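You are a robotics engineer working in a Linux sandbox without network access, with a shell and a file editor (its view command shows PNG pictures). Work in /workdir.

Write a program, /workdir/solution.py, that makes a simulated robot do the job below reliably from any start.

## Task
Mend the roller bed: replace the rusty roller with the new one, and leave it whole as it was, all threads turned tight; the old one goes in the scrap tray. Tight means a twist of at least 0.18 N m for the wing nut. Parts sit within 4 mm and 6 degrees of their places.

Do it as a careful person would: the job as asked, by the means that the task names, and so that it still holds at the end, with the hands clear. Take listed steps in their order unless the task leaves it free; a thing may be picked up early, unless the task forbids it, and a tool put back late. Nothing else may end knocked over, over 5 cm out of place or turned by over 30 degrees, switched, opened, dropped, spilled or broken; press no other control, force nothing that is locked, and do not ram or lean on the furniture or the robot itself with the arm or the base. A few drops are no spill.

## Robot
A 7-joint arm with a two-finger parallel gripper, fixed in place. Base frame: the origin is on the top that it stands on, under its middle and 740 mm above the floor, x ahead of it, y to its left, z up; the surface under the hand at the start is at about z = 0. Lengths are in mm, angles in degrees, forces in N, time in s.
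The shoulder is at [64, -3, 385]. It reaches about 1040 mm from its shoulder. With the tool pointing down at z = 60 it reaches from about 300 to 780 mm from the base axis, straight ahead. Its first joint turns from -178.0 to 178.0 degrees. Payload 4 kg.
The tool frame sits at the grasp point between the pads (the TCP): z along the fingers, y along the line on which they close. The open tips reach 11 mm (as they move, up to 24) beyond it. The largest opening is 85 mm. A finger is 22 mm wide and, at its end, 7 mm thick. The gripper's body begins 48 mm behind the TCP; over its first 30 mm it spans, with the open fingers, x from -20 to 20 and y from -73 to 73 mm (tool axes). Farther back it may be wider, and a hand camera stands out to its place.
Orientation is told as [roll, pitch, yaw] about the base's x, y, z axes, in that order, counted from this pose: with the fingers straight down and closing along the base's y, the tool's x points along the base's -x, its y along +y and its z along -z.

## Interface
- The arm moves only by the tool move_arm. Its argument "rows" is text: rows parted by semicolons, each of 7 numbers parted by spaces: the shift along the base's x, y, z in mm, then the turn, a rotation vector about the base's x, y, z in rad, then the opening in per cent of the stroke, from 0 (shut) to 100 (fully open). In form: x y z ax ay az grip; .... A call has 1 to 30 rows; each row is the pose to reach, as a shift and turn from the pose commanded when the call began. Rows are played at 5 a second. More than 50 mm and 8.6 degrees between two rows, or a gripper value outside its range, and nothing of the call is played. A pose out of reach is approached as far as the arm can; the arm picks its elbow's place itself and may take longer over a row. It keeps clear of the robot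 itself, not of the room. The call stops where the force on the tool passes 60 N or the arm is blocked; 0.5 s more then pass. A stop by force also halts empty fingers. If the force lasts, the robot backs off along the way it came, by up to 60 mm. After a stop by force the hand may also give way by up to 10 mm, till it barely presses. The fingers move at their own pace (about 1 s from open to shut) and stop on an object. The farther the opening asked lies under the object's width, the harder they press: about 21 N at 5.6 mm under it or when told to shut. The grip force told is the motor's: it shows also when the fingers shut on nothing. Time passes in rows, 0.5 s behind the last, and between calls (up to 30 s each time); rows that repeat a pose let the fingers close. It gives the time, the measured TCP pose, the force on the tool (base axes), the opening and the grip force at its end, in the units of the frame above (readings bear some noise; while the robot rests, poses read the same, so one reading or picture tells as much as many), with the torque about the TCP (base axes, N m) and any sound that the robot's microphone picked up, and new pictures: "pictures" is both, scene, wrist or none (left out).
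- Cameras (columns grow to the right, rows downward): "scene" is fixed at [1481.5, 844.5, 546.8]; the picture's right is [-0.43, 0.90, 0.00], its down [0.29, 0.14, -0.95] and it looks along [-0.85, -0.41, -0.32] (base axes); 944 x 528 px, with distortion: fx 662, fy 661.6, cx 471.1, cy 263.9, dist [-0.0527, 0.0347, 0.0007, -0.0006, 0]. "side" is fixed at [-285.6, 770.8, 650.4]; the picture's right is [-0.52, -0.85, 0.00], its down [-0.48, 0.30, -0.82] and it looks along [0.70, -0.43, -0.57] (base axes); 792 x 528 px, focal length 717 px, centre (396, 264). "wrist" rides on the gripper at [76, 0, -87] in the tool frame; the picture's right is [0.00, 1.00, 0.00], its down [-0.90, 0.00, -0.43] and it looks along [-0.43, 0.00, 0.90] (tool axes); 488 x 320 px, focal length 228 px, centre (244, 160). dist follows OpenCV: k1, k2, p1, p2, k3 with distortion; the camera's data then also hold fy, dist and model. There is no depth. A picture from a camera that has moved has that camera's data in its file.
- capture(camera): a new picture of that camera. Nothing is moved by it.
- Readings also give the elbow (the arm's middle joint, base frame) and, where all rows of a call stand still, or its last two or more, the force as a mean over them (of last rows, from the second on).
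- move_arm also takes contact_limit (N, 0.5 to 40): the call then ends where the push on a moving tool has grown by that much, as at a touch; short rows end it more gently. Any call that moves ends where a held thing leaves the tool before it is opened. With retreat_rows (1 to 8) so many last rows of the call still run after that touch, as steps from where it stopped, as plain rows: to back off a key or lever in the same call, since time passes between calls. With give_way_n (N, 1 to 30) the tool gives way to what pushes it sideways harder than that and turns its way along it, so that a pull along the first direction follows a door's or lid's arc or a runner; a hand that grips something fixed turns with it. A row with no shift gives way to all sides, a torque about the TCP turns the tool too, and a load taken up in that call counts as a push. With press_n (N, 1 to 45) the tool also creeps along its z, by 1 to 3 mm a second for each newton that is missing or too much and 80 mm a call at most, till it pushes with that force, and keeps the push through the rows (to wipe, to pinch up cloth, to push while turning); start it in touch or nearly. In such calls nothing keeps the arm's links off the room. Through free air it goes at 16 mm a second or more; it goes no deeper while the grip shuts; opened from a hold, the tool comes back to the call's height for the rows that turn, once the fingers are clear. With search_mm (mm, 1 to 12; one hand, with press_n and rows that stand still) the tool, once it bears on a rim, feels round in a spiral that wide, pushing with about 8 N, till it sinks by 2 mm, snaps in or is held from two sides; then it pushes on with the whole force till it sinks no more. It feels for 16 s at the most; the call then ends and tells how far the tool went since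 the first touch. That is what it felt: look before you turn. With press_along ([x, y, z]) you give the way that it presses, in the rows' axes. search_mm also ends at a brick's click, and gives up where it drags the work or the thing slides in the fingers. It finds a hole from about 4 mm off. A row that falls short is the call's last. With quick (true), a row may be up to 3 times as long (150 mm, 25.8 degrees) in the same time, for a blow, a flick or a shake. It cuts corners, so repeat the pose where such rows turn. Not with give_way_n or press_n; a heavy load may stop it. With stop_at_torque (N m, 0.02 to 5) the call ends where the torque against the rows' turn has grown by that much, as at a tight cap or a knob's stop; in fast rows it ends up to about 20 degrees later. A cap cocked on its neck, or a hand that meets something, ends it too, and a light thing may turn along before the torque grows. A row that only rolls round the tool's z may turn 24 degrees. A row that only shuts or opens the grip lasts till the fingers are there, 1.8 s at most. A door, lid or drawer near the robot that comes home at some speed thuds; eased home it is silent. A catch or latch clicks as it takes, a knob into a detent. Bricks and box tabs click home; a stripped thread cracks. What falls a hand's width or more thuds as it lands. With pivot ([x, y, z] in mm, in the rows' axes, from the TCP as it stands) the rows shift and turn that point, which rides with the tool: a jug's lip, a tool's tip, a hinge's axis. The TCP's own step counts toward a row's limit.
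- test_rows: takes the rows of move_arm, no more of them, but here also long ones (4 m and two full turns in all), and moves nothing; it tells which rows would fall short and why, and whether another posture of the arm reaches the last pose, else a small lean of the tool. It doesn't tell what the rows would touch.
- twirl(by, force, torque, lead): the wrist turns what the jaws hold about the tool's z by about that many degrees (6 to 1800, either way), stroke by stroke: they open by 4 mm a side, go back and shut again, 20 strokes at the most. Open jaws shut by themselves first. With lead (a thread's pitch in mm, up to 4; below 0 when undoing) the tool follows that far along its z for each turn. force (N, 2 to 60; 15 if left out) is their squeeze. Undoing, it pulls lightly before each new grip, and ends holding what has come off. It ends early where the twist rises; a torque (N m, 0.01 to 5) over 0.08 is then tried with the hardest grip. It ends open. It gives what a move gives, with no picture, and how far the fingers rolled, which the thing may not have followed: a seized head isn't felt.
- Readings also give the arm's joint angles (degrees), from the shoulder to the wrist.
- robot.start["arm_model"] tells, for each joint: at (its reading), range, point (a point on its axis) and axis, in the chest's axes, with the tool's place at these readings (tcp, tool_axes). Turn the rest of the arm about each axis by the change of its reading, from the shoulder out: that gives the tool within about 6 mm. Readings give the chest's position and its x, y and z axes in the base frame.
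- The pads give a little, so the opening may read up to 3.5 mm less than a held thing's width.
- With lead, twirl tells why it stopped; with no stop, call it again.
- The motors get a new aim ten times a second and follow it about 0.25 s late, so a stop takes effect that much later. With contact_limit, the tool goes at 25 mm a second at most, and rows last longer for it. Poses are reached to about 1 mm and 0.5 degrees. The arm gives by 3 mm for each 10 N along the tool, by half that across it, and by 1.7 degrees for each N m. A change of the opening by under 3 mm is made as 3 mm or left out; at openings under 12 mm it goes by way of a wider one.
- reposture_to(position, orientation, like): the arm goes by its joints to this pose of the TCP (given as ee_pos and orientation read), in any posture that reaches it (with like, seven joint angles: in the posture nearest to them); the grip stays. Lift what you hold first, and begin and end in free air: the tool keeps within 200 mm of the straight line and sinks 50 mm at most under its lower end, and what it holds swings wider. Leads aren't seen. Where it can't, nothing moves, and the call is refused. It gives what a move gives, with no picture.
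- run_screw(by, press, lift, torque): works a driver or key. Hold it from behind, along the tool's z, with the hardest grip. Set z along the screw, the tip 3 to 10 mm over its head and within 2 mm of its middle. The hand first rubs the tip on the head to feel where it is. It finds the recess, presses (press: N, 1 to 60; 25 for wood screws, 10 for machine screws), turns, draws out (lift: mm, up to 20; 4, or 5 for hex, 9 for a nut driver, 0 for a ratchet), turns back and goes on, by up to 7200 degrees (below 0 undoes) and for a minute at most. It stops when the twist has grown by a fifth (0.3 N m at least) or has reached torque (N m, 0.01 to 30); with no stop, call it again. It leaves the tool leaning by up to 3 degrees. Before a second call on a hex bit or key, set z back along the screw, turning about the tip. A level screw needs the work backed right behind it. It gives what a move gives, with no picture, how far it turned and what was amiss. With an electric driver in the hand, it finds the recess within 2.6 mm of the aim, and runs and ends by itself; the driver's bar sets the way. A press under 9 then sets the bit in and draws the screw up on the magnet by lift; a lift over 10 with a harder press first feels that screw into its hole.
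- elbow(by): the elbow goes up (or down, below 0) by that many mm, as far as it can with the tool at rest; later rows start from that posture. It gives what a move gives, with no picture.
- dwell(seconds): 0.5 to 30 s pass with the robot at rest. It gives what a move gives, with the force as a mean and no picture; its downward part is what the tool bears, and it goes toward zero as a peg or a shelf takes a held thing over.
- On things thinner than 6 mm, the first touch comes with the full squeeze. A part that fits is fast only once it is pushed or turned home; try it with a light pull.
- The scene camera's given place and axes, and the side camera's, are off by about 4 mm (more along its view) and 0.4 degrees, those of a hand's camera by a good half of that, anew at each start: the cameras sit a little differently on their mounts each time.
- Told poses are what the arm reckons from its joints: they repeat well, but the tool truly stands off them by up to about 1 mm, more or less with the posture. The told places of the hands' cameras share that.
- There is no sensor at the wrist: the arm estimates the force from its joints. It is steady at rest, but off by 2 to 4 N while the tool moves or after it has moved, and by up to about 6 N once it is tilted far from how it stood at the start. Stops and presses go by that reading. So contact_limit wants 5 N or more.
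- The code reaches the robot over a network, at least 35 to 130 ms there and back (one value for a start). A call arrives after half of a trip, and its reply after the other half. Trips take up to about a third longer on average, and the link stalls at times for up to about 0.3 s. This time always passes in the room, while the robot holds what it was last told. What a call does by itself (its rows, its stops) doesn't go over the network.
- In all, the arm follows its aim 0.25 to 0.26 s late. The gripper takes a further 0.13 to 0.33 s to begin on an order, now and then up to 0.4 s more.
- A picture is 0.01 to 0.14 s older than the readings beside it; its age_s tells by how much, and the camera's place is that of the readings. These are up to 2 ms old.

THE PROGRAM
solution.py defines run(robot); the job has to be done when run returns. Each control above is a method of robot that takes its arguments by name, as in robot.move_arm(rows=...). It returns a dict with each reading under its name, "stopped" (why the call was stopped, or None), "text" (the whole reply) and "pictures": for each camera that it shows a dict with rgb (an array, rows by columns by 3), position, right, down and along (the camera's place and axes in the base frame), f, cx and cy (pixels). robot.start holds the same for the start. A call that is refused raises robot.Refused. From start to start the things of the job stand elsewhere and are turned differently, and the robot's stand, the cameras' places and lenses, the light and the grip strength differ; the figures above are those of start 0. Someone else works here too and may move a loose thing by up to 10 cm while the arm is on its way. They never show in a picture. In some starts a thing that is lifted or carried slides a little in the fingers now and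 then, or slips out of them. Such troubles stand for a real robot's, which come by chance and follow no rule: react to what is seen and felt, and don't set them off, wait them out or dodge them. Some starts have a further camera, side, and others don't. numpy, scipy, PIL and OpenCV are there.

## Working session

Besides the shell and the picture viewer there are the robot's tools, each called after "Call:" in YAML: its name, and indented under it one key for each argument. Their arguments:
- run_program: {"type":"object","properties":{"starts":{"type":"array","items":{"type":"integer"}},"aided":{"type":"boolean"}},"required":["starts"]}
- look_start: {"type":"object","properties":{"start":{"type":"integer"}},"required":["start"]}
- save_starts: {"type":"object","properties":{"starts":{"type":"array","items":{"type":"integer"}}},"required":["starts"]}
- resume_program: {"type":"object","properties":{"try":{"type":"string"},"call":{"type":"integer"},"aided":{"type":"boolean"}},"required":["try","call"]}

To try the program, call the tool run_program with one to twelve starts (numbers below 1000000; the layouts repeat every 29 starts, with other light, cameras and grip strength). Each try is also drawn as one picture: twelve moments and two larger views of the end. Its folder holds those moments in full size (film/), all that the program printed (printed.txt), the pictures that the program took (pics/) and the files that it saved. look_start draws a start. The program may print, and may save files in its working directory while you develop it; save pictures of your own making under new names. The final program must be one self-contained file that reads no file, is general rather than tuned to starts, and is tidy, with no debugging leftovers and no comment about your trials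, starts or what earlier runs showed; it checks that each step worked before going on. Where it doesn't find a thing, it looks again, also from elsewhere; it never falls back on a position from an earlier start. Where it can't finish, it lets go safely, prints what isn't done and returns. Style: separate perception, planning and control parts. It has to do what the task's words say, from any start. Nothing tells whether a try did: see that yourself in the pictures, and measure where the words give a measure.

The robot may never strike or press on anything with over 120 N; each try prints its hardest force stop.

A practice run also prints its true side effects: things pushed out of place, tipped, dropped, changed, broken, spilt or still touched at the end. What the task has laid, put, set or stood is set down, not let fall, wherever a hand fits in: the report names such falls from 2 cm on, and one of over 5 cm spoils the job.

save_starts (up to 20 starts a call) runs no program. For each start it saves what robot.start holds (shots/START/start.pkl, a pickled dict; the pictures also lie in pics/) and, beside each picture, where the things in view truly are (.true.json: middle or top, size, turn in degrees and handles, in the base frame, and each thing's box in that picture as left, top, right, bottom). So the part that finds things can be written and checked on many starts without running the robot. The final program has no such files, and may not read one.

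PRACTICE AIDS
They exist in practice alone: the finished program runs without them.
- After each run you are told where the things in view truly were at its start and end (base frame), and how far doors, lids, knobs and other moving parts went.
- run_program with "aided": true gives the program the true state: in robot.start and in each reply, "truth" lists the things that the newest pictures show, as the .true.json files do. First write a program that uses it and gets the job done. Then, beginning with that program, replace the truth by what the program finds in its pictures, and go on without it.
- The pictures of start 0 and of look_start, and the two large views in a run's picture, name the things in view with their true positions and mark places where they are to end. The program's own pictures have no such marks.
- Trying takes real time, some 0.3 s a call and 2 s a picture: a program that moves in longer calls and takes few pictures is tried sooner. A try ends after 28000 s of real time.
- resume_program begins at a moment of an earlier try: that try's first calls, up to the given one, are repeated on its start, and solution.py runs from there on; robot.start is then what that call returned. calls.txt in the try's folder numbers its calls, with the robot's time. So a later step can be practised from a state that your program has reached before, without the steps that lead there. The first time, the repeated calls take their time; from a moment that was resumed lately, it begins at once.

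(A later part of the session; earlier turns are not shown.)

```bash
cd /workdir && cat src/20_plan.py
```

```text
# ======================================================================================
# Planning: reach, room and paths
# ======================================================================================

TOOL_DOWN = np.diag([-1.0, 1.0, -1.0])
SHOULDER, UPPER_ARM, FOREARM, WRIST_TO_TCP = np.array([60.0, 0.0, 385.0]), 420.0, 314.0, 309.5
EASY_REACH, MOST_REACH, MOST_WRIST_ANGLE, MOST_LEAN = 700.0, 722.0, 135.0, 64.0
FAR_OUT = 730.0         # beyond this the arm brakes badly on its way down
HOVER, HIGH_UP = 45.0, 370.0


def bearing(point):
    return float(np.degrees(np.arctan2(point[1] - SHOULDER[1], point[0] - SHOULDER[0])))


def hand_down(point, heading):
    """The tool pointing down, with its camera side toward `heading`."""
    return Pose(point, turn("z", heading + 180) @ TOOL_DOWN)


def wrist_angle(tool):
    """About how far the last joint stands from the middle of its range."""
    return wrap(tool.yaw - bearing(tool.p))


def wrist_place(tool):
    """Where the wrist is as seen from the shoulder, and how near the robot's body lets it come there."""
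    wrist = tool.backed(WRIST_TO_TCP).p
    return wrist - SHOULDER, float(np.interp(bearing(wrist), (45, 115, 150, 180), (262, 330, 330, 300)))


def wrist_joints(tool):
    """How the wrist stands while the elbow is up: its roll, its bend and the turn of the hand."""
    wrist = wrist_place(tool)[0]
    reach = np.linalg.norm(wrist)
    fold = np.arccos(np.clip((reach ** 2 + FOREARM ** 2 - UPPER_ARM ** 2) / (2 * reach * FOREARM), -1, 1))
    slope = np.degrees(np.arctan2(np.hypot(*wrist[:2]), -wrist[2]) - fold)
    R = (turn("z", bearing(wrist + SHOULDER)) @ turn("y", -slope) @ hand_down(wrist, 0).R).T @ tool.R
    return np.degrees([np.arctan2(R[1, 2], -R[0, 2]), np.arccos(np.clip(R[2, 2], -1, 1)), np.arctan2(R[2, 1], R[2, 0])])


def straightened(tool):
    """The hand brought upright by the shortest turn."""
    axis = np.cross(tool.R[:, 2], (0, 0, -1))
    return tool.swung(tool.p, Rotation.from_rotvec(axis / np.sinc(1 - tool.tilt / 180)).as_matrix())


def strain(tool):
    """How hard a pose is for the arm: 0 if easy, infinite if it is out of reach."""
    wrist, least = wrist_place(tool)
    reach, out, angle = np.linalg.norm(wrist), np.hypot(*wrist[:2]), abs(wrist_angle(tool))
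    if out < least or reach > MOST_REACH or angle > MOST_WRIST_ANGLE:
        return np.inf
    return 0.5 * max(0.0, reach - EASY_REACH) + 0.3 * max(0.0, least + 30 - out) + 0.5 * max(0.0, angle - 100)


def leans(tool):
    """Whether the hand leans so far that the arm, left to itself, would drop its elbow."""
    return tool.tilt < 160


def may_flip_wrist(tool):
    """Low near the base the wrist passes through its straight position; with the elbow aside it comes out flipped."""
    return np.hypot(*wrist_place(tool)[0][:2]) < 440 and tool.p[2] < 200


def within_reach(tool):
    """A pose, shifted in or out as far as the arm needs."""
    wrist, least = wrist_place(tool)
    out = np.hypot(*wrist[:2])
    wanted = np.clip(out, least - 5, np.sqrt(max((MOST_REACH + 5) ** 2 - wrist[2] ** 2, least ** 2)))
    return tool.shifted(wrist * (1, 1, 0) * (wanted / out - 1))


SIGHT_LINE = Solids([Box((-3, -3, 15), (3, 3, 115), Pose((0, 0, 12), turn("y", 142)))])     # from the pads to the camera
FOREARM_ROOM = Solids([Box.standing(170, 170, 100)])                                        # over the wrist


class World:
    """What is known of the work place."""

    def __init__(self):
        self.bed = self.bench = None
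        self.fixed, self.things, self.blocked = list(STAND_BOXES), [], []

    def boxes(self, *without):
        return self.fixed + [box for thing in self.things if thing not in without for box in thing.boxes]

    def leeway(self, points):
        """How far points lie within the strip along the bed that the wrist keeps to. Tall things may stand behind the bench."""
        return 340 - np.abs(self.bed.local(points)[..., 1])

    def obstacles(self, *without):
        """All that the hand has to keep clear of, the bench top included."""
        return Solids(self.boxes(*without) + [Box.standing(4000, 4000, 0, foot=-100)])


def line(start, end, step=30.0):
    """Poses along a straight move."""
    count = int(max(1, np.ceil(start.distance(end) / step), np.ceil(start.angle(end) / 7)))
    return [start.toward(end, k / count) for k in range(1, count + 1)]


def arc(start, end, step=30.0, bulge=0.0):
    """Poses along a move around the shoulder that turns the wrist the way its range allows."""
    swing = wrap(bearing(end.p) - bearing(start.p))
    spin = swing + wrist_angle(end) - wrist_angle(start)

    def swung(pose, around, about):
        return Pose(SHOULDER + turn("z", around) @ (pose.p - SHOULDER), turn("z", about) @ pose.R)

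    rest = swung(end, -swing, -spin)
    radius = max(np.linalg.norm((pose.p - SHOULDER)[:2]) for pose in (start, end))
    length = np.hypot(start.distance(rest), np.radians(swing) * radius) + 2.5 * abs(bulge)
    count = int(max(1, np.ceil(length / step), np.ceil((abs(spin) + start.angle(rest)) / 7)))
    aside = bulge * np.cross((0, 0, 1), end.p - start.p) / max(start.distance(end), 100)
    return [within_reach(swung(start.toward(rest, t), swing * t, spin * t).shifted(aside * np.sin(np.pi * t)))
            for t in np.arange(1, count + 1) / count]


def sweep(start, end, step, bulge):
    """An arc; made with the hand upright if the leaning hand would bring the wrist near straight, where it flips."""
    poses = arc(start, end, step, bulge)
    if leans(start) or leans(end):
        bends = [wrist_joints(pose)[1] for pose in [start] + poses]
        if min(bends) < min(30, bends[0], bends[-1]) - 3:
            first, last = straightened(start), straightened(end)
            poses = line(start, first) + arc(first, last, step, bulge) + line(last, end)
    return [within_reach(pose) for pose in poses]


def cheapest(options, extra):
    """Of (cost, option) pairs, the one whose cost with the dearer test `extra` is least; (inf, None) if none will do."""
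    best, least = None, np.inf
    for cost, option in sorted(options, key=lambda pair: pair[0]):
        if cost >= least:
            break
        cost += extra(option)
        if cost < least:
            best, least = option, cost
    return least, best


def tightness(gap, least, easy):
    """The cost of a gap: 0 from `easy` on, infinite below `least`."""
    return np.inf if gap < least else 4.0 * max(0.0, easy - gap)


def plan_route(start, end, riding, obstacles):
    """The legs of a low and free way from one pose to another: up, across and down; short ones if the hand leans far."""
    riding = Solids(riding)
    wanted = np.clip(min(riding.gap(start, obstacles), riding.gap(end, obstacles)) - 0.5, 4, 10)

    def across(height, bulge, step):
        return sweep(start.at_height(height), end.at_height(height), step, bulge)

    def extra(way):
        poses = [within_reach(start.at_height(way[0]))] + across(*way, 12)
        return 10 * tightness(min(riding.gap(pose, obstacles) for pose in poses), 0, wanted)

    low = max(start.p[2], end.p[2])
    _, way = cheapest([(rise + 0.5 * abs(bulge), (low + rise, bulge)) for rise in range(0, max(int(440 - low), 1), 10)
                       for bulge in (0, -50, 50, -100, 100)], extra)
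    if way is None:
        raise Blocked("there is no free way for the hand")
    top_start, top_end = start.at_height(way[0]), end.at_height(way[0])
    down = line(top_end, end, 30 if np.linalg.norm((end.p - SHOULDER)[:2]) < FAR_OUT else 6)
    legs = [(start, top_start, line(start, top_start)), (top_start, top_end, across(*way, 30)), (top_end, end, down)]
    legs = [[within_reach(pose) for pose in poses] for begin, finish, poses in legs if not begin.near(finish, 0.2, 0.1)]
    if min(start.tilt, end.tilt) < 135:
        legs = [leg[i:i + 4] for leg in legs for i in range(0, len(leg), 4)]
    return legs


def free_height(world, thing, pose):
    """How far over a pose a thing is free of all else, such as a stud that runs through it."""
    body, obstacles = Solids(thing.kind.boxes), world.obstacles(thing)
    return next((height for height in np.arange(35.0, 140.0, 2.0) if body.gap(pose.raised(height), obstacles) > 5), HOVER)


def open_above(body, pose, obstacles):
    """Whether a body can come straight down to a pose."""
    return all(body.gap(pose.raised(height), obstacles) > 3 for height in (20, 45, 70, 95, 130))


def under_stand(kind, pose):
    """Whether a thing would catch under the plate of the robot's stand on its way up."""
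    return Solids(kind.boxes).gap(pose.at_height(70), Solids(STAND_BOXES)) < 0


def plan_look(point, distance, heading, riding, obstacles):
    """A pose from which the hand camera sees a point, with the hand as near in line with `heading` as may be."""
    options, riding = [], Solids(riding)
    outward = turn("z", bearing(point))
    for spin, lean, more in itertools.product(range(-180, 180, 30), (0, -12, 12, -24, -36), (0, 40, 80, 130, 200)):
        axes = outward @ turn("y", lean) @ outward.T @ hand_down(point, heading + spin).R
        tool = Pose(point, axes).backed(distance + more)
        options.append((0.2 * abs(wrap(spin, 180)) + 0.02 * abs(wrist_angle(tool)) + 2 * abs(lean) + 0.5 * more + strain(tool), tool))
    return cheapest(options, lambda tool: tightness(riding.gap(tool, obstacles), 12, 12))[1]


# ======================================================================================
# Planning: grips and places
# ======================================================================================

@dataclass
class Grip:
    """A way to take a thing: its pose, turned as its symmetry allows, and its pose in the tool's frame."""
    pose: Pose
    hold: Pose
    opening: float

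    @property
    def tool(self):
        return self.pose @ self.hold.inverse()


def usual_hold(kind, flip=0, along=0.0, higher=0.0, pitch=0.0):
    """A thing's pose in the tool's frame; `flip` is 180 for the hand the other way round."""
    x, y, z = np.add(kind.grip, (along, 0, higher))
    return hand_down((-x if flip and kind.symmetric else x, y, z), flip).turned("y", pitch).inverse()


def leaning_holds(kind):
    """(cost, hold) for a toppled nut, with its wing tips in the lower corners of the pads.

    The hand leans one way to take it, and ends leaning the other way when the nut is to stand.
    It can lean less far to its camera's side.
    """
    holds = []
    for cost, flip, way, last_lean in ((0, 180, 1, 42), (40, 0, -1, 55)):
        tool = hand_down((0, 0, 0), flip).turned("y", way * (kind.standing.tilt - release_tilt(kind) - last_lean))
        corner = np.array([-11.0 * way, 0, tip_reach(kind.width)])
        shift = -tool(corner + (3.5 * way, 0, -3.3))[0], 0, -tool(corner)[2]
        holds.append((cost, tool.shifted(shift).inverse()))
    return holds


def release_tilt(kind):
    """The tilt at which a toppled part is let go to stand up. A nut that is upside down gets only to its side in one go."""
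    return max(30.0, kind.standing.tilt - 90)


def usual_opening(kind):
    return kind.width + (14 if kind.round else 18)


def rolled(kind, pose):
    """(cost, pose) for the poses of a thing that differ only by a roller's turn about its axis."""
    return [(1.5 * abs(roll), pose.turned("x", roll)) for roll in (range(-39, 40, 3) if kind.round else [0])]


def alike(kind, pose):
    """(cost, pose) for the poses in which a thing looks the same. Bars keep their way round if they can."""
    flips = [(0, pose)] + [(250 if kind in (GUIDE, BRIDGE) else 10, pose.turned("z", 180))] * kind.symmetric
    return [(cost + more, other) for cost, flipped in flips for more, other in rolled(kind, flipped)]


def level(kind, pose):
    """A roller's pose with its frame turned upright about its axis."""
    return pose.turned("x", -np.degrees(np.arctan2(pose.R[2, 1], pose.R[2, 2]))) if kind.round else pose


def hand_cost(tool, opening, obstacles):
    """The cost of bringing the open hand to a pose along its axis. Its boxes are generous, so at a pinch they may touch."""
    hand = Solids(hand_boxes(opening))
    room = min(hand.gap(tool.backed(back), obstacles) + 0.1 * back for back in (0, 15, 30, HOVER))
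    return tightness(room, -2.5, 5.0) + 100 * max(0.0, 1.0 - room)


def leaning_cost(world, tool, obstacles):
    """The cost of leaning the hand far: for the room that the forearm needs and for the ranges of the wrist's joints."""
    wrist = tool.backed(WRIST_TO_TCP).p
    joints = np.unwrap([wrist_joints(at) for at in line(straightened(tool).raised(HOVER), tool)], period=360, axis=0)
    return (tightness(FOREARM_ROOM.gap(Pose(wrist), obstacles), 0, 30) + tightness(world.leeway(wrist), 0, 60)
            + tightness(joints[:, 1].min(), 12, 30) + tightness(185 - np.abs(joints).max(), 0, 35))


def taking_cost(world, tool, opening, obstacles):
    """The cost of a tool pose for taking something, but for the arm's strain."""
    cost = hand_cost(tool, opening, obstacles)
    return cost + (leaning_cost(world, tool, obstacles) if cost < np.inf and tool.tilt < 150 and tool.p[2] < 28 else 0)


def usual_holds(kind, shifts):
    """(cost, hold) for the ways to hold a thing with the hand about upright."""
    return [(1.5 * abs(askew) + abs(along) * (1 if kind.round else 4) + higher * (2 if kind.round else 20) + 2.5 * abs(pitch),
             usual_hold(kind, flip, along, higher, pitch).turned("z", askew))
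            for flip, askew, along, higher, pitch in itertools.product(
                (0, 180), (0, -15, 15, -30, 30) if kind is NUT else (0,), shifts,
                (0, 5) if kind.round else (0, 2.5), (0, -10, 10, -20, 20))]


def plan_grip(world, thing, onward):
    """The best free grip of a thing, or None. `onward(hold)` is the cost of what is to follow."""
    kind, obstacles, options, later = thing.kind, world.obstacles(thing), [], {}
    holds = usual_holds(kind, (0,) if thing.seated else kind.shifts) + (leaning_holds(kind) if kind.upright is NUT else [])
    for cost, hold in holds:
        for more, pose in rolled(kind, thing.pose):
            tool = pose @ hold.inverse()
            more += strain(tool) + strain(tool.backed(HOVER)) + 250 * sum(tool.distance(other) < 24 for other in thing.tried)
            options += [(cost + more + 2 * less, Grip(pose, hold, usual_opening(kind) - less)) for less in (0, 4, 8)]

    def extra(grip):
        cost = taking_cost(world, grip.tool, grip.opening, obstacles) + 60 * (SIGHT_LINE.gap(grip.tool, obstacles) < 0)
        if cost < np.inf and grip.hold not in later:
            later[grip.hold] = min(400.0, onward(grip.hold))
        return cost + later.get(grip.hold, 0.0)

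    return cheapest(options, extra)[1]


def plan_setting(world, thing, hold, goal):
    """The cost and the pose, alike to `goal`, in which a held thing is best set down."""
    obstacles, tool = world.obstacles(thing), hold.inverse()
    options = [(cost + strain(pose @ tool) + strain((pose @ tool).raised(70)), pose) for cost, pose in alike(thing.kind, goal)]
    return cheapest(options, lambda pose: hand_cost(pose @ tool, thing.kind.width + 10, obstacles))


def free_places(world, thing, kind, near, boxes, step, yaws):
    """(cost, level pose) for the places on the bench that have room for a thing.

    They are to be near, and the way there is to lead over bare bench, where a slip does no harm.
    """
    bench, bed = world.bench, moved([Box.standing(GUIDE_SIZE[0], 2 * RAIL_Y, RAIL_TOP)], world.bed)
    room, edge = bench.room_map(boxes + bed), bench.distance_map(bench.top)
    unsafe = ((bench.room_map(world.boxes(thing) + bed) < 20) | (edge < 35)).astype(np.float32)
    centres = disc(world.bed.p, bench.REACH - 40, step)
    centres = centres[(read(room, bench.cells(centres)) > 15) & (read(edge, bench.cells(centres)) > 20)]
    ways = near.p + (centres - near.p)[:, None] * np.linspace(0, 1, 24)[:, None]
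    far = np.linalg.norm((centres - near.p)[:, :2], axis=1) * (1 + 2.5 * read(unsafe, bench.cells(ways)).mean(1))
    far += 2 * np.maximum(0, 80 - world.leeway(centres))
    poses = with_yaws(centres, near.yaw + yaws)
    half = np.max([box.points().max(0) for box in kind.boxes], 0)
    spine = bench.cells(placed(poses, grid(np.linspace(-1, 1, 13) * (half[0] - half[1] / 2), [0], [0])))
    spare_room, spare_edge = (read(distances, spine).min(1) - half[1] for distances in (room, edge))
    bare = read(bench.bare.astype(np.float32), spine).mean(1)
    costs = (np.add.outer(far, 0.6 * np.abs(yaws)).ravel()
             + 4 * np.maximum(0, 32 - spare_room) + 4 * np.maximum(0, 50 - spare_edge) + 400 * (1 - bare))
    fit = (spare_room > 7) & (spare_edge > 12) & (bare > 0.6)
    return [(cost, (*row, kind.lying_z)) for cost, row in zip(costs[fit], poses[fit])]


def places_on_bed(world, kind, near):
    """(cost, level pose) for a side guide that lies across the outer rollers, or the bridge across the guides."""
    poses = [Pose.flat(end * x, 0, 90, GUIDE_TOP) for x in range(45, 116, 10) for end in (-1, 1) if kind is BRIDGE]
    for first, last, shift in grid(range(-60, 61, 15), range(-60, 61, 15), range(-32, 33, 16)) if kind is GUIDE else ():
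        yaw = np.degrees(np.arctan2(last - first, SLOTS_X[-1] - SLOTS_X[0]))
        poses.append(Pose.flat(0, (first + last) / 2, yaw, SLOT_Z + ROLLER_RADIUS) @ Pose((shift, 0, 0)))
    poses = [(300 + 2 * abs(wrap(pose.yaw, 90)), world.bed @ pose.turned("z", flip)) for pose in poses for flip in (0, 180)]
    return [(cost + pose.distance(near), (*pose.p[:2], pose.yaw, pose.p[2])) for cost, pose in poses]


def retaking_cost(world, kind, pose, obstacles, holds=None):
    """The cost of taking a thing from a pose in one of some holds; by default with the hand upright."""
    tools = [(cost, pose @ hold.inverse()) for cost, hold in holds or [(0, usual_hold(kind, flip)) for flip in (0, 180)]]
    return cheapest([(cost + strain(tool) + strain(tool.raised(90)), tool) for cost, tool in tools],
                    lambda tool: taking_cost(world, tool, usual_opening(kind) - 4, obstacles))[0]


def plan_freeing(world, thing):
    """For a thing that lies too close to others: any Grip of it, and the tool's way that draws it into the open."""
    kind, obstacles, grips = thing.kind, world.obstacles(thing), []
    corners = np.concatenate([box.points() for box in kind.boxes])
    centre = corners.mean(0) * (1, 1, 0) if kind.small else np.multiply(kind.grip, (0, 1, 0))
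    heights = (10, 16) if kind.round else np.maximum(corners[:, 2].max() + np.array([4, 11]), 26)
    shifts = (0, -4, 4, -8, 8) if kind.small else np.linspace(-0.65, 0.65, 13) * kind.reach
    for yaw, along, height, pitch, spare in itertools.product(
            range(0, 360, 15 if kind.small else 180), shifts, heights, (0, -12, 12, -24, 24), (12, 5)):
        tool = hand_down(centre + turn("z", yaw) @ (along, 0, height), yaw).turned("y", pitch)
        width = np.ptp(tool.local(corners)[:, 1]) if kind.small else kind.width
        cost = 40 * abs(along) / kind.reach + 3 * height + abs(pitch) - 3 * spare + 100
        grips.append((cost + strain(thing.pose @ tool), Grip(thing.pose, tool.inverse(), width + spare)))
    _, grip = cheapest(grips, lambda grip: hand_cost(grip.tool, grip.opening, obstacles))
    if grip is None or thing.pose.p[2] > kind.lying_z + 20:
        return None, None
    start, edge = grip.tool.raised(3), world.bench.distance_map(world.bench.top)
    riding = Solids(hand_boxes(grip.opening) + moved(kind.boxes, grip.hold))
    least = min(riding.gap(start, obstacles), 2) - 0.5

    def extra(pose):
        end = (pose @ grip.hold.inverse()).raised(3)
        if strain(end) == np.inf or under_stand(kind, pose) or any(riding.gap(at, obstacles) < least for at in line(start, end, 8)):
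            return np.inf
        return 2 * retaking_cost(world, kind, pose, obstacles) + tightness(float(read(edge, world.bench.cells(pose.p))), 20, 45)

    _, pose = cheapest([(np.linalg.norm(shift) + abs(spin) / 3, thing.pose.shifted(shift).turned("z", spin))
                        for shift in disc((0, 0), 96, 8) for spin in ((0, -45, 45, -90, 90) if kind.small else (0,))], extra)
    return grip, pose and (pose @ grip.hold.inverse()).raised(3)


def plan_parking(world, thing, near, holds):
    """A place on the bench where a thing, in one of the holds, can be set down; None if there is none.

    It leaves room for the others and for the hand at each of them.
    """
    kind, others = thing.kind, [other for other in world.things if other is not thing]
    waiting = [box for other in others if other.parking for box in moved(other.kind.boxes, other.parking)]
    hands = Solids([box for other in others if other.kind.width for pose in (other.pose, other.parking) if pose
                    for box in moved(finger_boxes(usual_opening(other.kind)), pose @ usual_hold(other.kind).inverse())])
    boxes = world.boxes(*([] if thing.seated else [thing])) + waiting + world.blocked
    obstacles, on_the_way = Solids(boxes), world.obstacles(*[other for other in world.things if other.seated], thing)
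    body, hand = Solids(kind.boxes), Solids(hand_boxes(usual_opening(kind)))
    tools = [(cost, hold.inverse(), Solids(hand_boxes(kind.width) + moved(kind.boxes, hold))) for cost, hold in holds]

    def extra(row):
        pose, least = Pose.flat(*row), np.inf
        for cost, tool, riding in tools:
            there = pose @ tool
            cost += 2 * strain(there)
            if cost >= least or strain(there.raised(130)) == np.inf:
                continue
            if body.gap(pose, hands) < 5 or not open_above(body, pose, obstacles):
                break
            cost += tightness(min(hand.gap(at, obstacles) for at in (there, there.raised(HOVER))), 6, 20)
            if cost < least and thing.seated:
                way = arc((near.at_height(STUD_TOP + 10) @ tool), there.raised(STUD_TOP + 10), 25)
                cost += 150 * any(riding.gap(at, on_the_way) < 5 for at in way)
            least = min(least, cost)
        if kind.upright and least < np.inf:
            least += 2 * retaking_cost(world, kind, pose, obstacles, kind.small and leaning_holds(kind))
        return least

    step, yaws = (8, np.arange(-120, 121, 30 if kind is NUT else 7.5)) if thing.seated else (16, np.arange(-180, 180, 15))
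    _, best = cheapest(free_places(world, thing, kind, near, boxes, step, yaws), extra)
    return best and Pose.flat(*best)


def plan_waiting(world, bars, nuts):
    """Choose where the parts that are to come off the bed will wait; the long ones first, in an order that leaves room for all."""
    for order in itertools.permutations(bars):
        for thing in bars + nuts:
            thing.parking = None
        for thing in list(order) + nuts:
            holds = [(8 * abs(pitch), usual_hold(thing.kind, flip, pitch=pitch)) for flip in (0, 180) for pitch in (0, -20, 20)]
            holds = [(cost + strain(thing.pose @ hold.inverse()), hold) for cost, hold in holds]
            thing.parking = plan_parking(world, thing, thing.pose, [pair for pair in holds if pair[0] < np.inf])
            if thing.parking is None:
                break
        else:
            return
    raise Trouble("there is no room on the bench for the parts")


def tipping_hold(kind, hold):
    """For a toppled part in the hand: where it will stand, in the tool's frame, if let go well past its tipping point."""
    down = unit(-kind.standing.R[2] * (1, 1, 0))
    spin = Rotation.from_rotvec(np.radians(release_tilt(kind)) * np.cross((0, 0, 1), down)).as_matrix()
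    return hold @ kind.standing @ Pose().swung(kind.upright.boxes[0].high[1] * down, spin).inverse()


def tipping_drop(kind, hold):
    """How far over the bench a toppled part still is when the leaning hand gets down to it."""
    hand = moved(hand_boxes(kind.width), tipping_hold(kind, hold).inverse())
    return max(0.0, -min(box.points()[:, 2].min() for box in hand))


def tipping_cost(kind, hold):
    """Infinite if a toppled part cannot be stood up in this hold."""
    if tipping_hold(kind, hold).tilt < 180 - MOST_LEAN:
        return np.inf
    return tightness(-tipping_drop(kind, hold), -8 if kind.small else -2, 0)


def drawn_back(tool):
    """A leaning hand, moved level away from what it held."""
    return tool.shifted(-30 * tool.R[:, 2] * (1, 1, 0))


def plan_tipping(world, thing, hold):
    """Where a toppled part in this hold is to stand up, and the tool's pose for that; None if there is no room."""
    kind, upright, boxes = thing.kind, thing.kind.upright, world.boxes(thing) + world.blocked
    near, obstacles = thing.pose @ kind.standing, Solids(boxes)
    body, hand = Solids(upright.boxes), Solids(hand_boxes(kind.width + 7))
    height = max(1.5, tipping_drop(kind, hold)) if kind.small else 0.0
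    tools = [Pose.flat(0, 0, flip, height) @ tipping_hold(kind, hold.turned("z", flip)).inverse()
             for flip in (0, 180)[:1 + kind.symmetric]]

    def extra(option):
        pose = Pose.flat(*option[0])
        tool, over = pose @ option[1], 10.0 * (pose.p[2] > 0)
        cost = strain(tool) + strain(drawn_back(tool)) + strain(drawn_back(tool).raised(110))
        if cost == np.inf or body.gap(pose.raised(over), obstacles) < 7 or not open_above(body, pose, obstacles):
            return np.inf
        cost += tightness(min(hand.gap(at.raised(up), obstacles) for at in (tool, drawn_back(tool)) for up in (over, HOVER)), 6, 20)
        if cost < np.inf:
            cost += leaning_cost(world, drawn_back(tool), obstacles)
        return cost + (retaking_cost(world, upright, pose, obstacles) if cost < np.inf else 0)

    places = free_places(world, thing, upright, near, boxes, 12, np.arange(-180, 180, 10)) + places_on_bed(world, upright, near)
    _, best = cheapest([(cost, (row, tool)) for cost, row in places for tool in tools], extra)
    return best and (Pose.flat(*best[0]), Pose.flat(*best[0]) @ best[1])


def plan_scrapping(world, roller, hold, tray):
    """The cost and the pose in which a held roller is let go in the tray, as low as the leaning hand allows."""
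    hand, body, tool = Solids(hand_boxes(roller.kind.width + 8)), Solids(ROLLER_BOXES), hold.inverse()
    obstacles, around, walls = world.obstacles(roller), Solids(world.boxes(roller, tray)), Solids(tray.boxes[:4])
    options = []
    for along, across, yaw in itertools.product((0, -8, 8, -16, 16, -22, 22), range(-32, 33, 8), (0, -10, 10)):
        goal = tray.pose @ Pose.flat(along, across, yaw, TRAY_FLOOR + ROLLER_RADIUS)
        cost = abs(along) + 0.5 * abs(across) + 2 * abs(yaw) + tightness(body.gap(goal, walls), 2.5, 12)
        if cost < np.inf and open_above(body, goal, around):
            options += [(cost + more + strain(pose @ tool) + strain((pose @ tool).raised(HOVER)), pose)
                        for more, pose in alike(roller.kind, goal)]
    options = [(cost + 4 * lift, pose.raised(lift)) for cost, pose in options if cost < np.inf for lift in range(0, 18, 2)]
    return cheapest(options, lambda pose: tightness(hand.gap(pose @ tool, obstacles), 1.5, 3))
```

```bash
cd /workdir && cat src/30_control.py src/40_hand.py
```

```text
# ======================================================================================
# Control
# ======================================================================================

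def tool_pose(reading):
    R = Rotation.from_euler("xyz", reading["orientation"], degrees=True).as_matrix()
    return Pose(reading["ee_pos"], R @ TOOL_DOWN)


class Arm:
    """Moves the tool to poses in the base frame. `pose` is where it is, `aim` where it was told to be."""

    STROKE, MOST_ROWS = 85.0, 30
    STILL = (np.zeros(3), np.zeros(3))

    def __init__(self, robot):
        self.robot, self.mount = robot, np.zeros(6)
        self.note(robot.start)
        self.aim, self.samples = self.pose, 1
        self.opening = min(self.width, self.STROKE)

    def note(self, reading):
        self.reading, self.pose, self.joints = reading, tool_pose(reading), reading["joint angles"]
        self.width, self.lift, self.twist = reading["gripper_width"], reading["force"][2], reading["wrist_torque"][2]

    def call(self, control, **arguments):
        try:
            self.note(control(**arguments))
        except self.robot.Refused as refusal:
            raise Blocked(f"the robot refused a move ({refusal})") from refusal

    def play(self, steps, **options):
        """One call; steps are (shift, rotation vector) from the aim. True if the last one was reached."""
        grip = float(np.clip(100 * self.opening / self.STROKE, 0, 100))
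        rows = ";".join(" ".join(f"{v:.4f}" for v in (*shift, *spin, grip)) for shift, spin in steps)
        self.call(self.robot.move_arm, rows=rows, **options)
        shift, spin = steps[-1]
        goal = Pose(self.aim.p + shift, Rotation.from_rotvec(spin).as_matrix() @ self.aim.R)
        stopped = self.reading["stopped"] or ""
        arrived = not stopped and goal.near(self.pose, 10, 5)
        if "row's line" in stopped and np.any(shift):
            goal = self.aim.toward(goal, np.dot(self.pose.p - self.aim.p, shift) / np.dot(shift, shift))
            known = goal.near(self.pose, 3, 3)
        else:
            known = arrived and "out of reach" not in self.reading["text"]
        self.aim, self.samples = (goal, self.samples) if known else (self.pose, 1)
        return arrived

    def settle(self):
        """After a move through free air: let the measured pose correct what is known of the aim."""
        self.samples = min(self.samples + 1, 6)
        self.aim = self.aim.toward(self.pose, 1 / self.samples)

    def follow(self, poses, **options):
        """Pass through closely spaced poses. True if the last one was reached."""
        poses = list(poses)
        while poses:
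            steps = []
            while poses and len(steps) < self.MOST_ROWS and (not steps or self.aim.angle(poses[0]) < 170):
                pose = poses.pop(0)
                steps.append((pose.p - self.aim.p, Rotation.from_matrix(pose.R @ self.aim.R.T).as_rotvec()))
            if not self.play(steps, **options):
                return False
        return True

    def move(self, target):
        return self.follow(line(self.aim, target))

    def feel(self, target, force):
        """Move straight and slowly, stopping at a push of this force. True if the target was reached."""
        return self.follow(line(self.aim, target), contact_limit=force)

    def roll(self, degrees, rise=0.0, step=20.0, **options):
        """Turn the upright tool about its axis, anticlockwise from above. True if it got all the way."""
        count = int(np.ceil(abs(degrees) / step))
        return self.play([(np.array([0, 0, rise * t]), np.array([0, 0, np.radians(degrees * t)]))
                          for t in np.arange(1, count + 1) / count], **options)

    def seek_hole(self, force, spread):
        """Press down and feel round in a spiral till what is held sinks in."""
        self.play([self.STILL] * 2, press_n=force, search_mm=spread)
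        self.aim, self.samples = self.pose, 0

    def raise_elbow(self, within):
        """Bring the elbow within some degrees of the upright plane through the shoulder and the wrist."""
        for _ in range(4):
            if abs(self.joints[2]) > within:
                self.call(self.robot.elbow, by=100)

    def unwind(self):
        """Turn the upright hand to the middle of its range and bring the elbow up."""
        if abs(self.joints[6]) > 60:
            self.roll(-self.joints[6])
        self.raise_elbow(35)

    @property
    def wrist_flipped(self):
        return self.joints[5] < 0

    def unflip_wrist(self):
        """Take the usual posture for the pose that the tool is in. The hand swings out on the way."""
        like = [bearing(self.pose.p), 20, 0, 100, 0, 60, wrist_angle(self.pose)]
        self.call(self.robot.reposture_to, position=self.reading["ee_pos"], orientation=self.reading["orientation"], like=like)
        self.aim, self.samples = self.pose, 1

    def set_opening(self, opening):
        """Drive the fingers to an opening and wait till they rest; returns their width."""
        self.opening = opening
        for _ in range(3):
            before = self.width
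            self.play([self.STILL])
            if abs(self.width - opening) < 3.5 or abs(self.width - before) < 0.3 or (opening == 0 and self.gripping):
                break
        return self.width

    @property
    def gripping(self):
        return self.reading["grip_force"] > 12

    def look(self):
        """What the hand camera sees past the fingers."""
        self.play([self.STILL], pictures="wrist")
        return View(self.reading["pictures"]["wrist"], self.mount).behind(moved(finger_boxes(self.width), self.pose), wholly=True)

    def fixed_views(self):
        """New pictures of the cameras in the room."""
        return [View(self.robot.capture(camera=name)["pictures"][name]) for name in self.robot.start["pictures"] if name != "wrist"]


# ======================================================================================
# Skills: looking, taking and putting
# ======================================================================================

class Worker:
    """Handles things with the arm, checks each step and keeps the world up to date."""

    TOUCH, PUSH, PULL = 8.0, 12.0, 25.0
    NUDGES = [(0, 0, 0), (0, 0, 0), (0.9, 0, 0), (-0.9, 0, 0), (0, 0.9, 0), (0, -0.9, 0), (0, 0, 0.5), (0, 0, -0.5),
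              (1.8, 0, 0), (-1.8, 0, 0), (0, 1.8, 0), (0, -1.8, 0)]

    def __init__(self, arm, world):
        self.arm, self.world = arm, world
        self.held = self.hold = None

    # ---- moving ----

    @property
    def held_pose(self):
        return level(self.held.kind, self.arm.pose @ self.hold)

    def riding(self):
        return hand_boxes(self.arm.width) + (moved(self.held.kind.boxes, self.hold) if self.held else [])

    def release(self):
        """Note that the held thing is out of the hand, and lies on the bench under it."""
        thing, pose = self.held, self.held_pose
        thing.pose, self.held = Pose.flat(*pose.p[:2], pose.yaw, thing.kind.lying_z), None
        return thing

    def check_hold(self):
        if self.held and self.arm.width < self.held.kind.width - 5:
            raise Lost(self.release())

    def travel(self, target):
        for leg in plan_route(self.arm.aim, target, self.riding(), self.world.obstacles(self.held)):
            arrived = self.arm.follow(leg)
            self.check_hold()
            if not arrived:
                raise Blocked("the hand did not get through")
            self.arm.settle()
            if may_flip_wrist(self.arm.aim) and may_flip_wrist(target):
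                self.arm.raise_elbow(12)
            elif leans(self.arm.aim):
                self.arm.raise_elbow(35)

    def mend_posture(self):
        """Undo a flip of the wrist, high over all things."""
        arm = self.arm
        if arm.wrist_flipped:
            arm.move(arm.aim.turned("z", arm.joints[6] - np.clip(arm.joints[6], -145, 145)))
            self.travel(within_reach(straightened(arm.aim).at_height(HIGH_UP)))
        if arm.wrist_flipped:
            arm.raise_elbow(35)
            arm.unflip_wrist()

    def feel(self, target, force):
        arrived = self.arm.feel(target, force)
        self.check_hold()
        return arrived

    def back_off(self):
        """Draw the hand back from what it is at; if it is not carrying anything, it opens first."""
        arm = self.arm
        if not self.held and arm.opening == 0:
            arm.set_opening(min(arm.width + 12, Arm.STROKE))
        arm.feel(within_reach(arm.aim.raised(HOVER) if self.held else arm.aim.backed(HOVER)), self.PULL)

    # ---- looking ----

    def look_for(self, thing):
        """A view that heeds what all else that is known hides."""
        view = self.arm.look().behind(self.world.boxes(thing, self.held))
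        self.check_hold()
        return view.behind(moved(self.held.kind.boxes, self.held_pose), wholly=True) if self.held else view

    def look_from(self, point, distance, heading, thing):
        """A view of a point from about this distance, or None if the hand cannot get there."""
        tool = plan_look(point, distance, heading, self.riding(), self.world.obstacles(self.held))
        if tool is None:
            return None
        try:
            self.travel(tool)
        except Blocked:
            self.mend_posture()
            return None
        return self.look_for(thing)

    def locate(self, thing):
        """Find a thing that is not where it was: from above that place, from higher up, then from all around."""
        kind, last, others = thing.kind.upright or thing.kind, thing.pose, Solids(self.world.boxes(thing))
        first, close, spread = (190, 110, 20) if kind is NUT else (280, 190, 60)
        looks = [(last.p * (1, 1, 0), first, 170), (last.p * (1, 1, 0), 330, 300)]
        looks += [(self.world.bed(offset), first + 30, 220) for offset in grid((0, -260, 260), (-130, 190), [0])]
        if not self.held:
            self.arm.set_opening(Arm.STROKE)
        best = Sighting(FAINT, None, None)
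        for point, distance, radius in looks:
            view = self.look_from(point, distance, last.yaw + 90, thing)
            seen = view and search_fallen([view], kind, point, radius, others)
            if seen and seen.quality > FAINT:
                views = [self.look_from(seen.pose.p, close, seen.pose.yaw + angle, thing) for angle in (90, 30)]
                seen = search_fallen([other for other in views if other] + [view], kind, seen.pose.p, spread, others)
                best = seen if seen and seen.quality > best.quality else best
            if best.quality > SURE:
                break
        if best.pose is None:
            raise Trouble(f"the {kind.name} is nowhere to be seen")
        turned = best.kind.symmetric and abs(wrap(best.pose.yaw - last.yaw)) > 90
        thing.kind, thing.pose, thing.lost = best.kind, level(best.kind, best.pose.turned("z", 180 * turned)), False
        if thing.seat and self.in_seat(thing, thing.pose):
            thing.pose = thing.seat

    @staticmethod
    def in_seat(thing, pose):
        pose = level(thing.kind, pose.turned("z", 180 * (abs(wrap(pose.yaw - thing.seat.yaw)) > 90)))
        return pose.near(thing.seat, 5 if thing.kind.round else 3.5, 4)

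    def inspect(self):
        """See how the held thing lies in the fingers now. False if that is not clear; a Setback if it has tilted far."""
        kind, view = self.held.kind, self.arm.look()
        self.check_hold()
        hold = None if kind.upright else find_in_hand(view, self.arm.pose, kind, self.hold)
        before, self.hold = self.hold, hold or self.hold
        if not kind.small and before.angle(self.hold) > 14:
            raise Setback(f"the {kind.name} has tilted in the fingers")
        return hold is not None

    # ---- taking ----

    def still_there(self, thing, grip, distance):
        """Look at a thing that is about to be taken, and correct the grip if it lies nearly as expected."""
        if thing.seated:
            return True
        seen = recheck([self.look_for(thing)], thing.kind, grip.pose)
        if seen is None or not seen.near(grip.pose, distance, 30 if thing.kind.small else 6):
            return False
        grip.pose, thing.pose = seen, level(thing.kind, seen)
        return True

    def close_on(self, thing, grip):
        """Bring the hand to a grip, making sure that the thing is there, and shut the fingers; returns their width."""
        arm = self.arm
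        arm.set_opening(grip.opening)
        self.travel(grip.tool.backed(HOVER))
        if not self.still_there(thing, grip, 7):
            raise Lost(thing)
        thing.tried += (grip.tool,)
        arm.move(grip.tool.backed(HOVER - 10))
        arm.feel(grip.tool, self.PUSH)
        if arm.pose.distance(grip.tool) > 3.5 or not self.still_there(thing, grip, 4):
            raise Lost(thing)
        return arm.set_opening(0)

    def draw_free(self, thing):
        """Draw a thing that lies too close to others into the open, if there is a way; it is then to be found anew."""
        arm, (grip, end) = self.arm, plan_freeing(self.world, thing)
        if end is None:
            return
        if self.close_on(thing, grip) > 2 and arm.feel(arm.aim.raised(3), self.PULL):
            arm.feel(end, self.PULL)
            arm.feel(arm.aim.raised(thing.kind.lying_z - thing.pose.p[2] - 3), self.TOUCH)
            thing.pose = level(thing.kind, arm.pose @ grip.hold)
        raise Lost(thing)

    def take(self, thing, onward):
        """Grip a thing and lift it clear. `onward(hold)` is the cost of what is to follow."""
        grip = plan_grip(self.world, thing, onward)
        if grip is None or under_stand(thing.kind, thing.pose):
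            self.draw_free(thing)
        if grip is None:
            raise Trouble(f"the hand cannot get at the {thing.kind.name}")
        if abs(self.close_on(thing, grip) - thing.kind.width) > 3:
            raise Lost(thing)
        self.held, self.hold = thing, self.arm.pose.inverse() @ grip.pose
        self.inspect()
        self.lift()
        thing.tried = ()

    def lift(self):
        thing, start = self.held, self.arm.aim
        height, thing.pose = free_height(self.world, thing, thing.pose), copy.copy(thing.pose)
        for x, y, _ in self.NUDGES:
            if self.feel(start.shifted((x, y, height)), self.PULL):
                if not self.inspect():
                    self.feel(within_reach(self.arm.aim.raised(15)), self.PULL)
                return
            self.arm.move(self.arm.aim.raised(-2))
        self.arm.feel(start, self.TOUCH)
        self.held = None
        raise Lost(thing)

    # ---- putting ----

    def let_go(self, spare=10.0):
        """Open the fingers a little and draw the hand back; returns the pose in which the thing was left."""
        pose, thing = self.held_pose, self.release()
        self.arm.set_opening(thing.kind.width + spare)
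        self.arm.move(within_reach(self.arm.aim.backed(HOVER)))
        return pose

    def hover_over(self, goal, height):
        """Bring the held thing over a goal; returns the pose, alike to the goal, that it is to take, or None."""
        _, pose = plan_setting(self.world, self.held, self.hold, goal)
        if pose:
            self.travel((pose @ self.hold.inverse()).raised(height))
        return pose

    def touch_down(self, tool):
        """Lower the hand to about a pose, till it meets something."""
        for _ in range(3):
            if self.feel(tool.raised(-4), self.TOUCH) or self.arm.pose.p[2] < tool.p[2] + 1.5:
                return

    def park(self):
        """Set the held thing down on a free place of the bench."""
        thing = self.held
        if thing.parking and Solids(thing.kind.boxes).gap(thing.parking, Solids(self.world.boxes(thing))) < 4:
            thing.parking = None
        for _ in range(4):
            thing.parking = thing.parking or plan_parking(self.world, thing, self.held_pose, [(0, self.hold)])
            if thing.parking is None:
                break
            pose = self.hover_over(thing.parking, HOVER)
            if pose:
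                self.inspect()
                tool = pose @ self.hold.inverse()
                self.arm.move(tool.raised(HOVER - 5))
                self.touch_down(tool)
                self.inspect()
                if self.held_pose.p[2] < pose.p[2] + (12 if thing.kind.small else 5):
                    self.let_go()
                    return
                self.feel(tool.raised(HOVER), self.PULL)
                self.world.blocked += moved(thing.kind.boxes, thing.parking)
            thing.parking = None
        raise Trouble(f"the {thing.kind.name} could not be set down")

    def stand_up(self, thing):
        """Take a part that lies on its side, lean the hand and let the part tip onto its foot."""
        arm, kind = self.arm, thing.kind
        self.take(thing, lambda hold: tipping_cost(kind, hold))
        if tipping_cost(kind, self.hold) == np.inf:
            thing.parking = None
            self.park()
            return
        plan = plan_tipping(self.world, thing, self.hold)
        if plan is None:
            raise Trouble(f"there is no room to stand the {kind.name} up")
        place, tool = plan
        self.travel(tool.raised(HOVER))
        if kind.small:
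            self.feel(tool, self.TOUCH)
        else:
            self.touch_down(tool)
        self.release()
        thing.kind, thing.pose = kind.upright, place
        arm.set_opening(kind.width + 7)
        arm.feel(drawn_back(arm.aim).raised(2), self.PULL)
        arm.feel(arm.aim.raised(HOVER), self.PULL)
        self.locate(thing)

    def insert(self):
        """Lower the held part into its seat on the bed and let it go there."""
        thing = self.held
        height = above = free_height(self.world, thing, thing.seat)
        pose = self.hover_over(thing.seat, height + 3)
        if pose is None:
            raise Setback(f"the {thing.kind.name} cannot be fitted as it is held")
        for x, y, yaw in self.NUDGES:
            self.inspect()
            tool = (pose @ Pose.flat(x, y, yaw)) @ self.hold.inverse()
            self.feel(tool.raised(above), self.PULL)
            self.feel(tool.raised(-4), self.PUSH)
            self.inspect()
            above = self.held_pose.p[2] - pose.p[2]
            if above < 2.5:
                thing.pose = self.let_go()
                return
            above += 4
            self.feel(self.arm.aim.raised(4), self.PULL)
        self.feel((pose @ self.hold.inverse()).raised(height - HOVER), self.PULL)
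        raise Setback(f"the {thing.kind.name} does not go into its seat")

    def see_again(self, thing):
        """Where a thing that has just been let go is seen to lie."""
        pose, quality = fit_edges([self.arm.look()], thing.kind.outline, thing.pose, (4, 4, 4, 0, 2, 2))
        if quality < 0.55:
            raise Lost(thing)
        return pose
```

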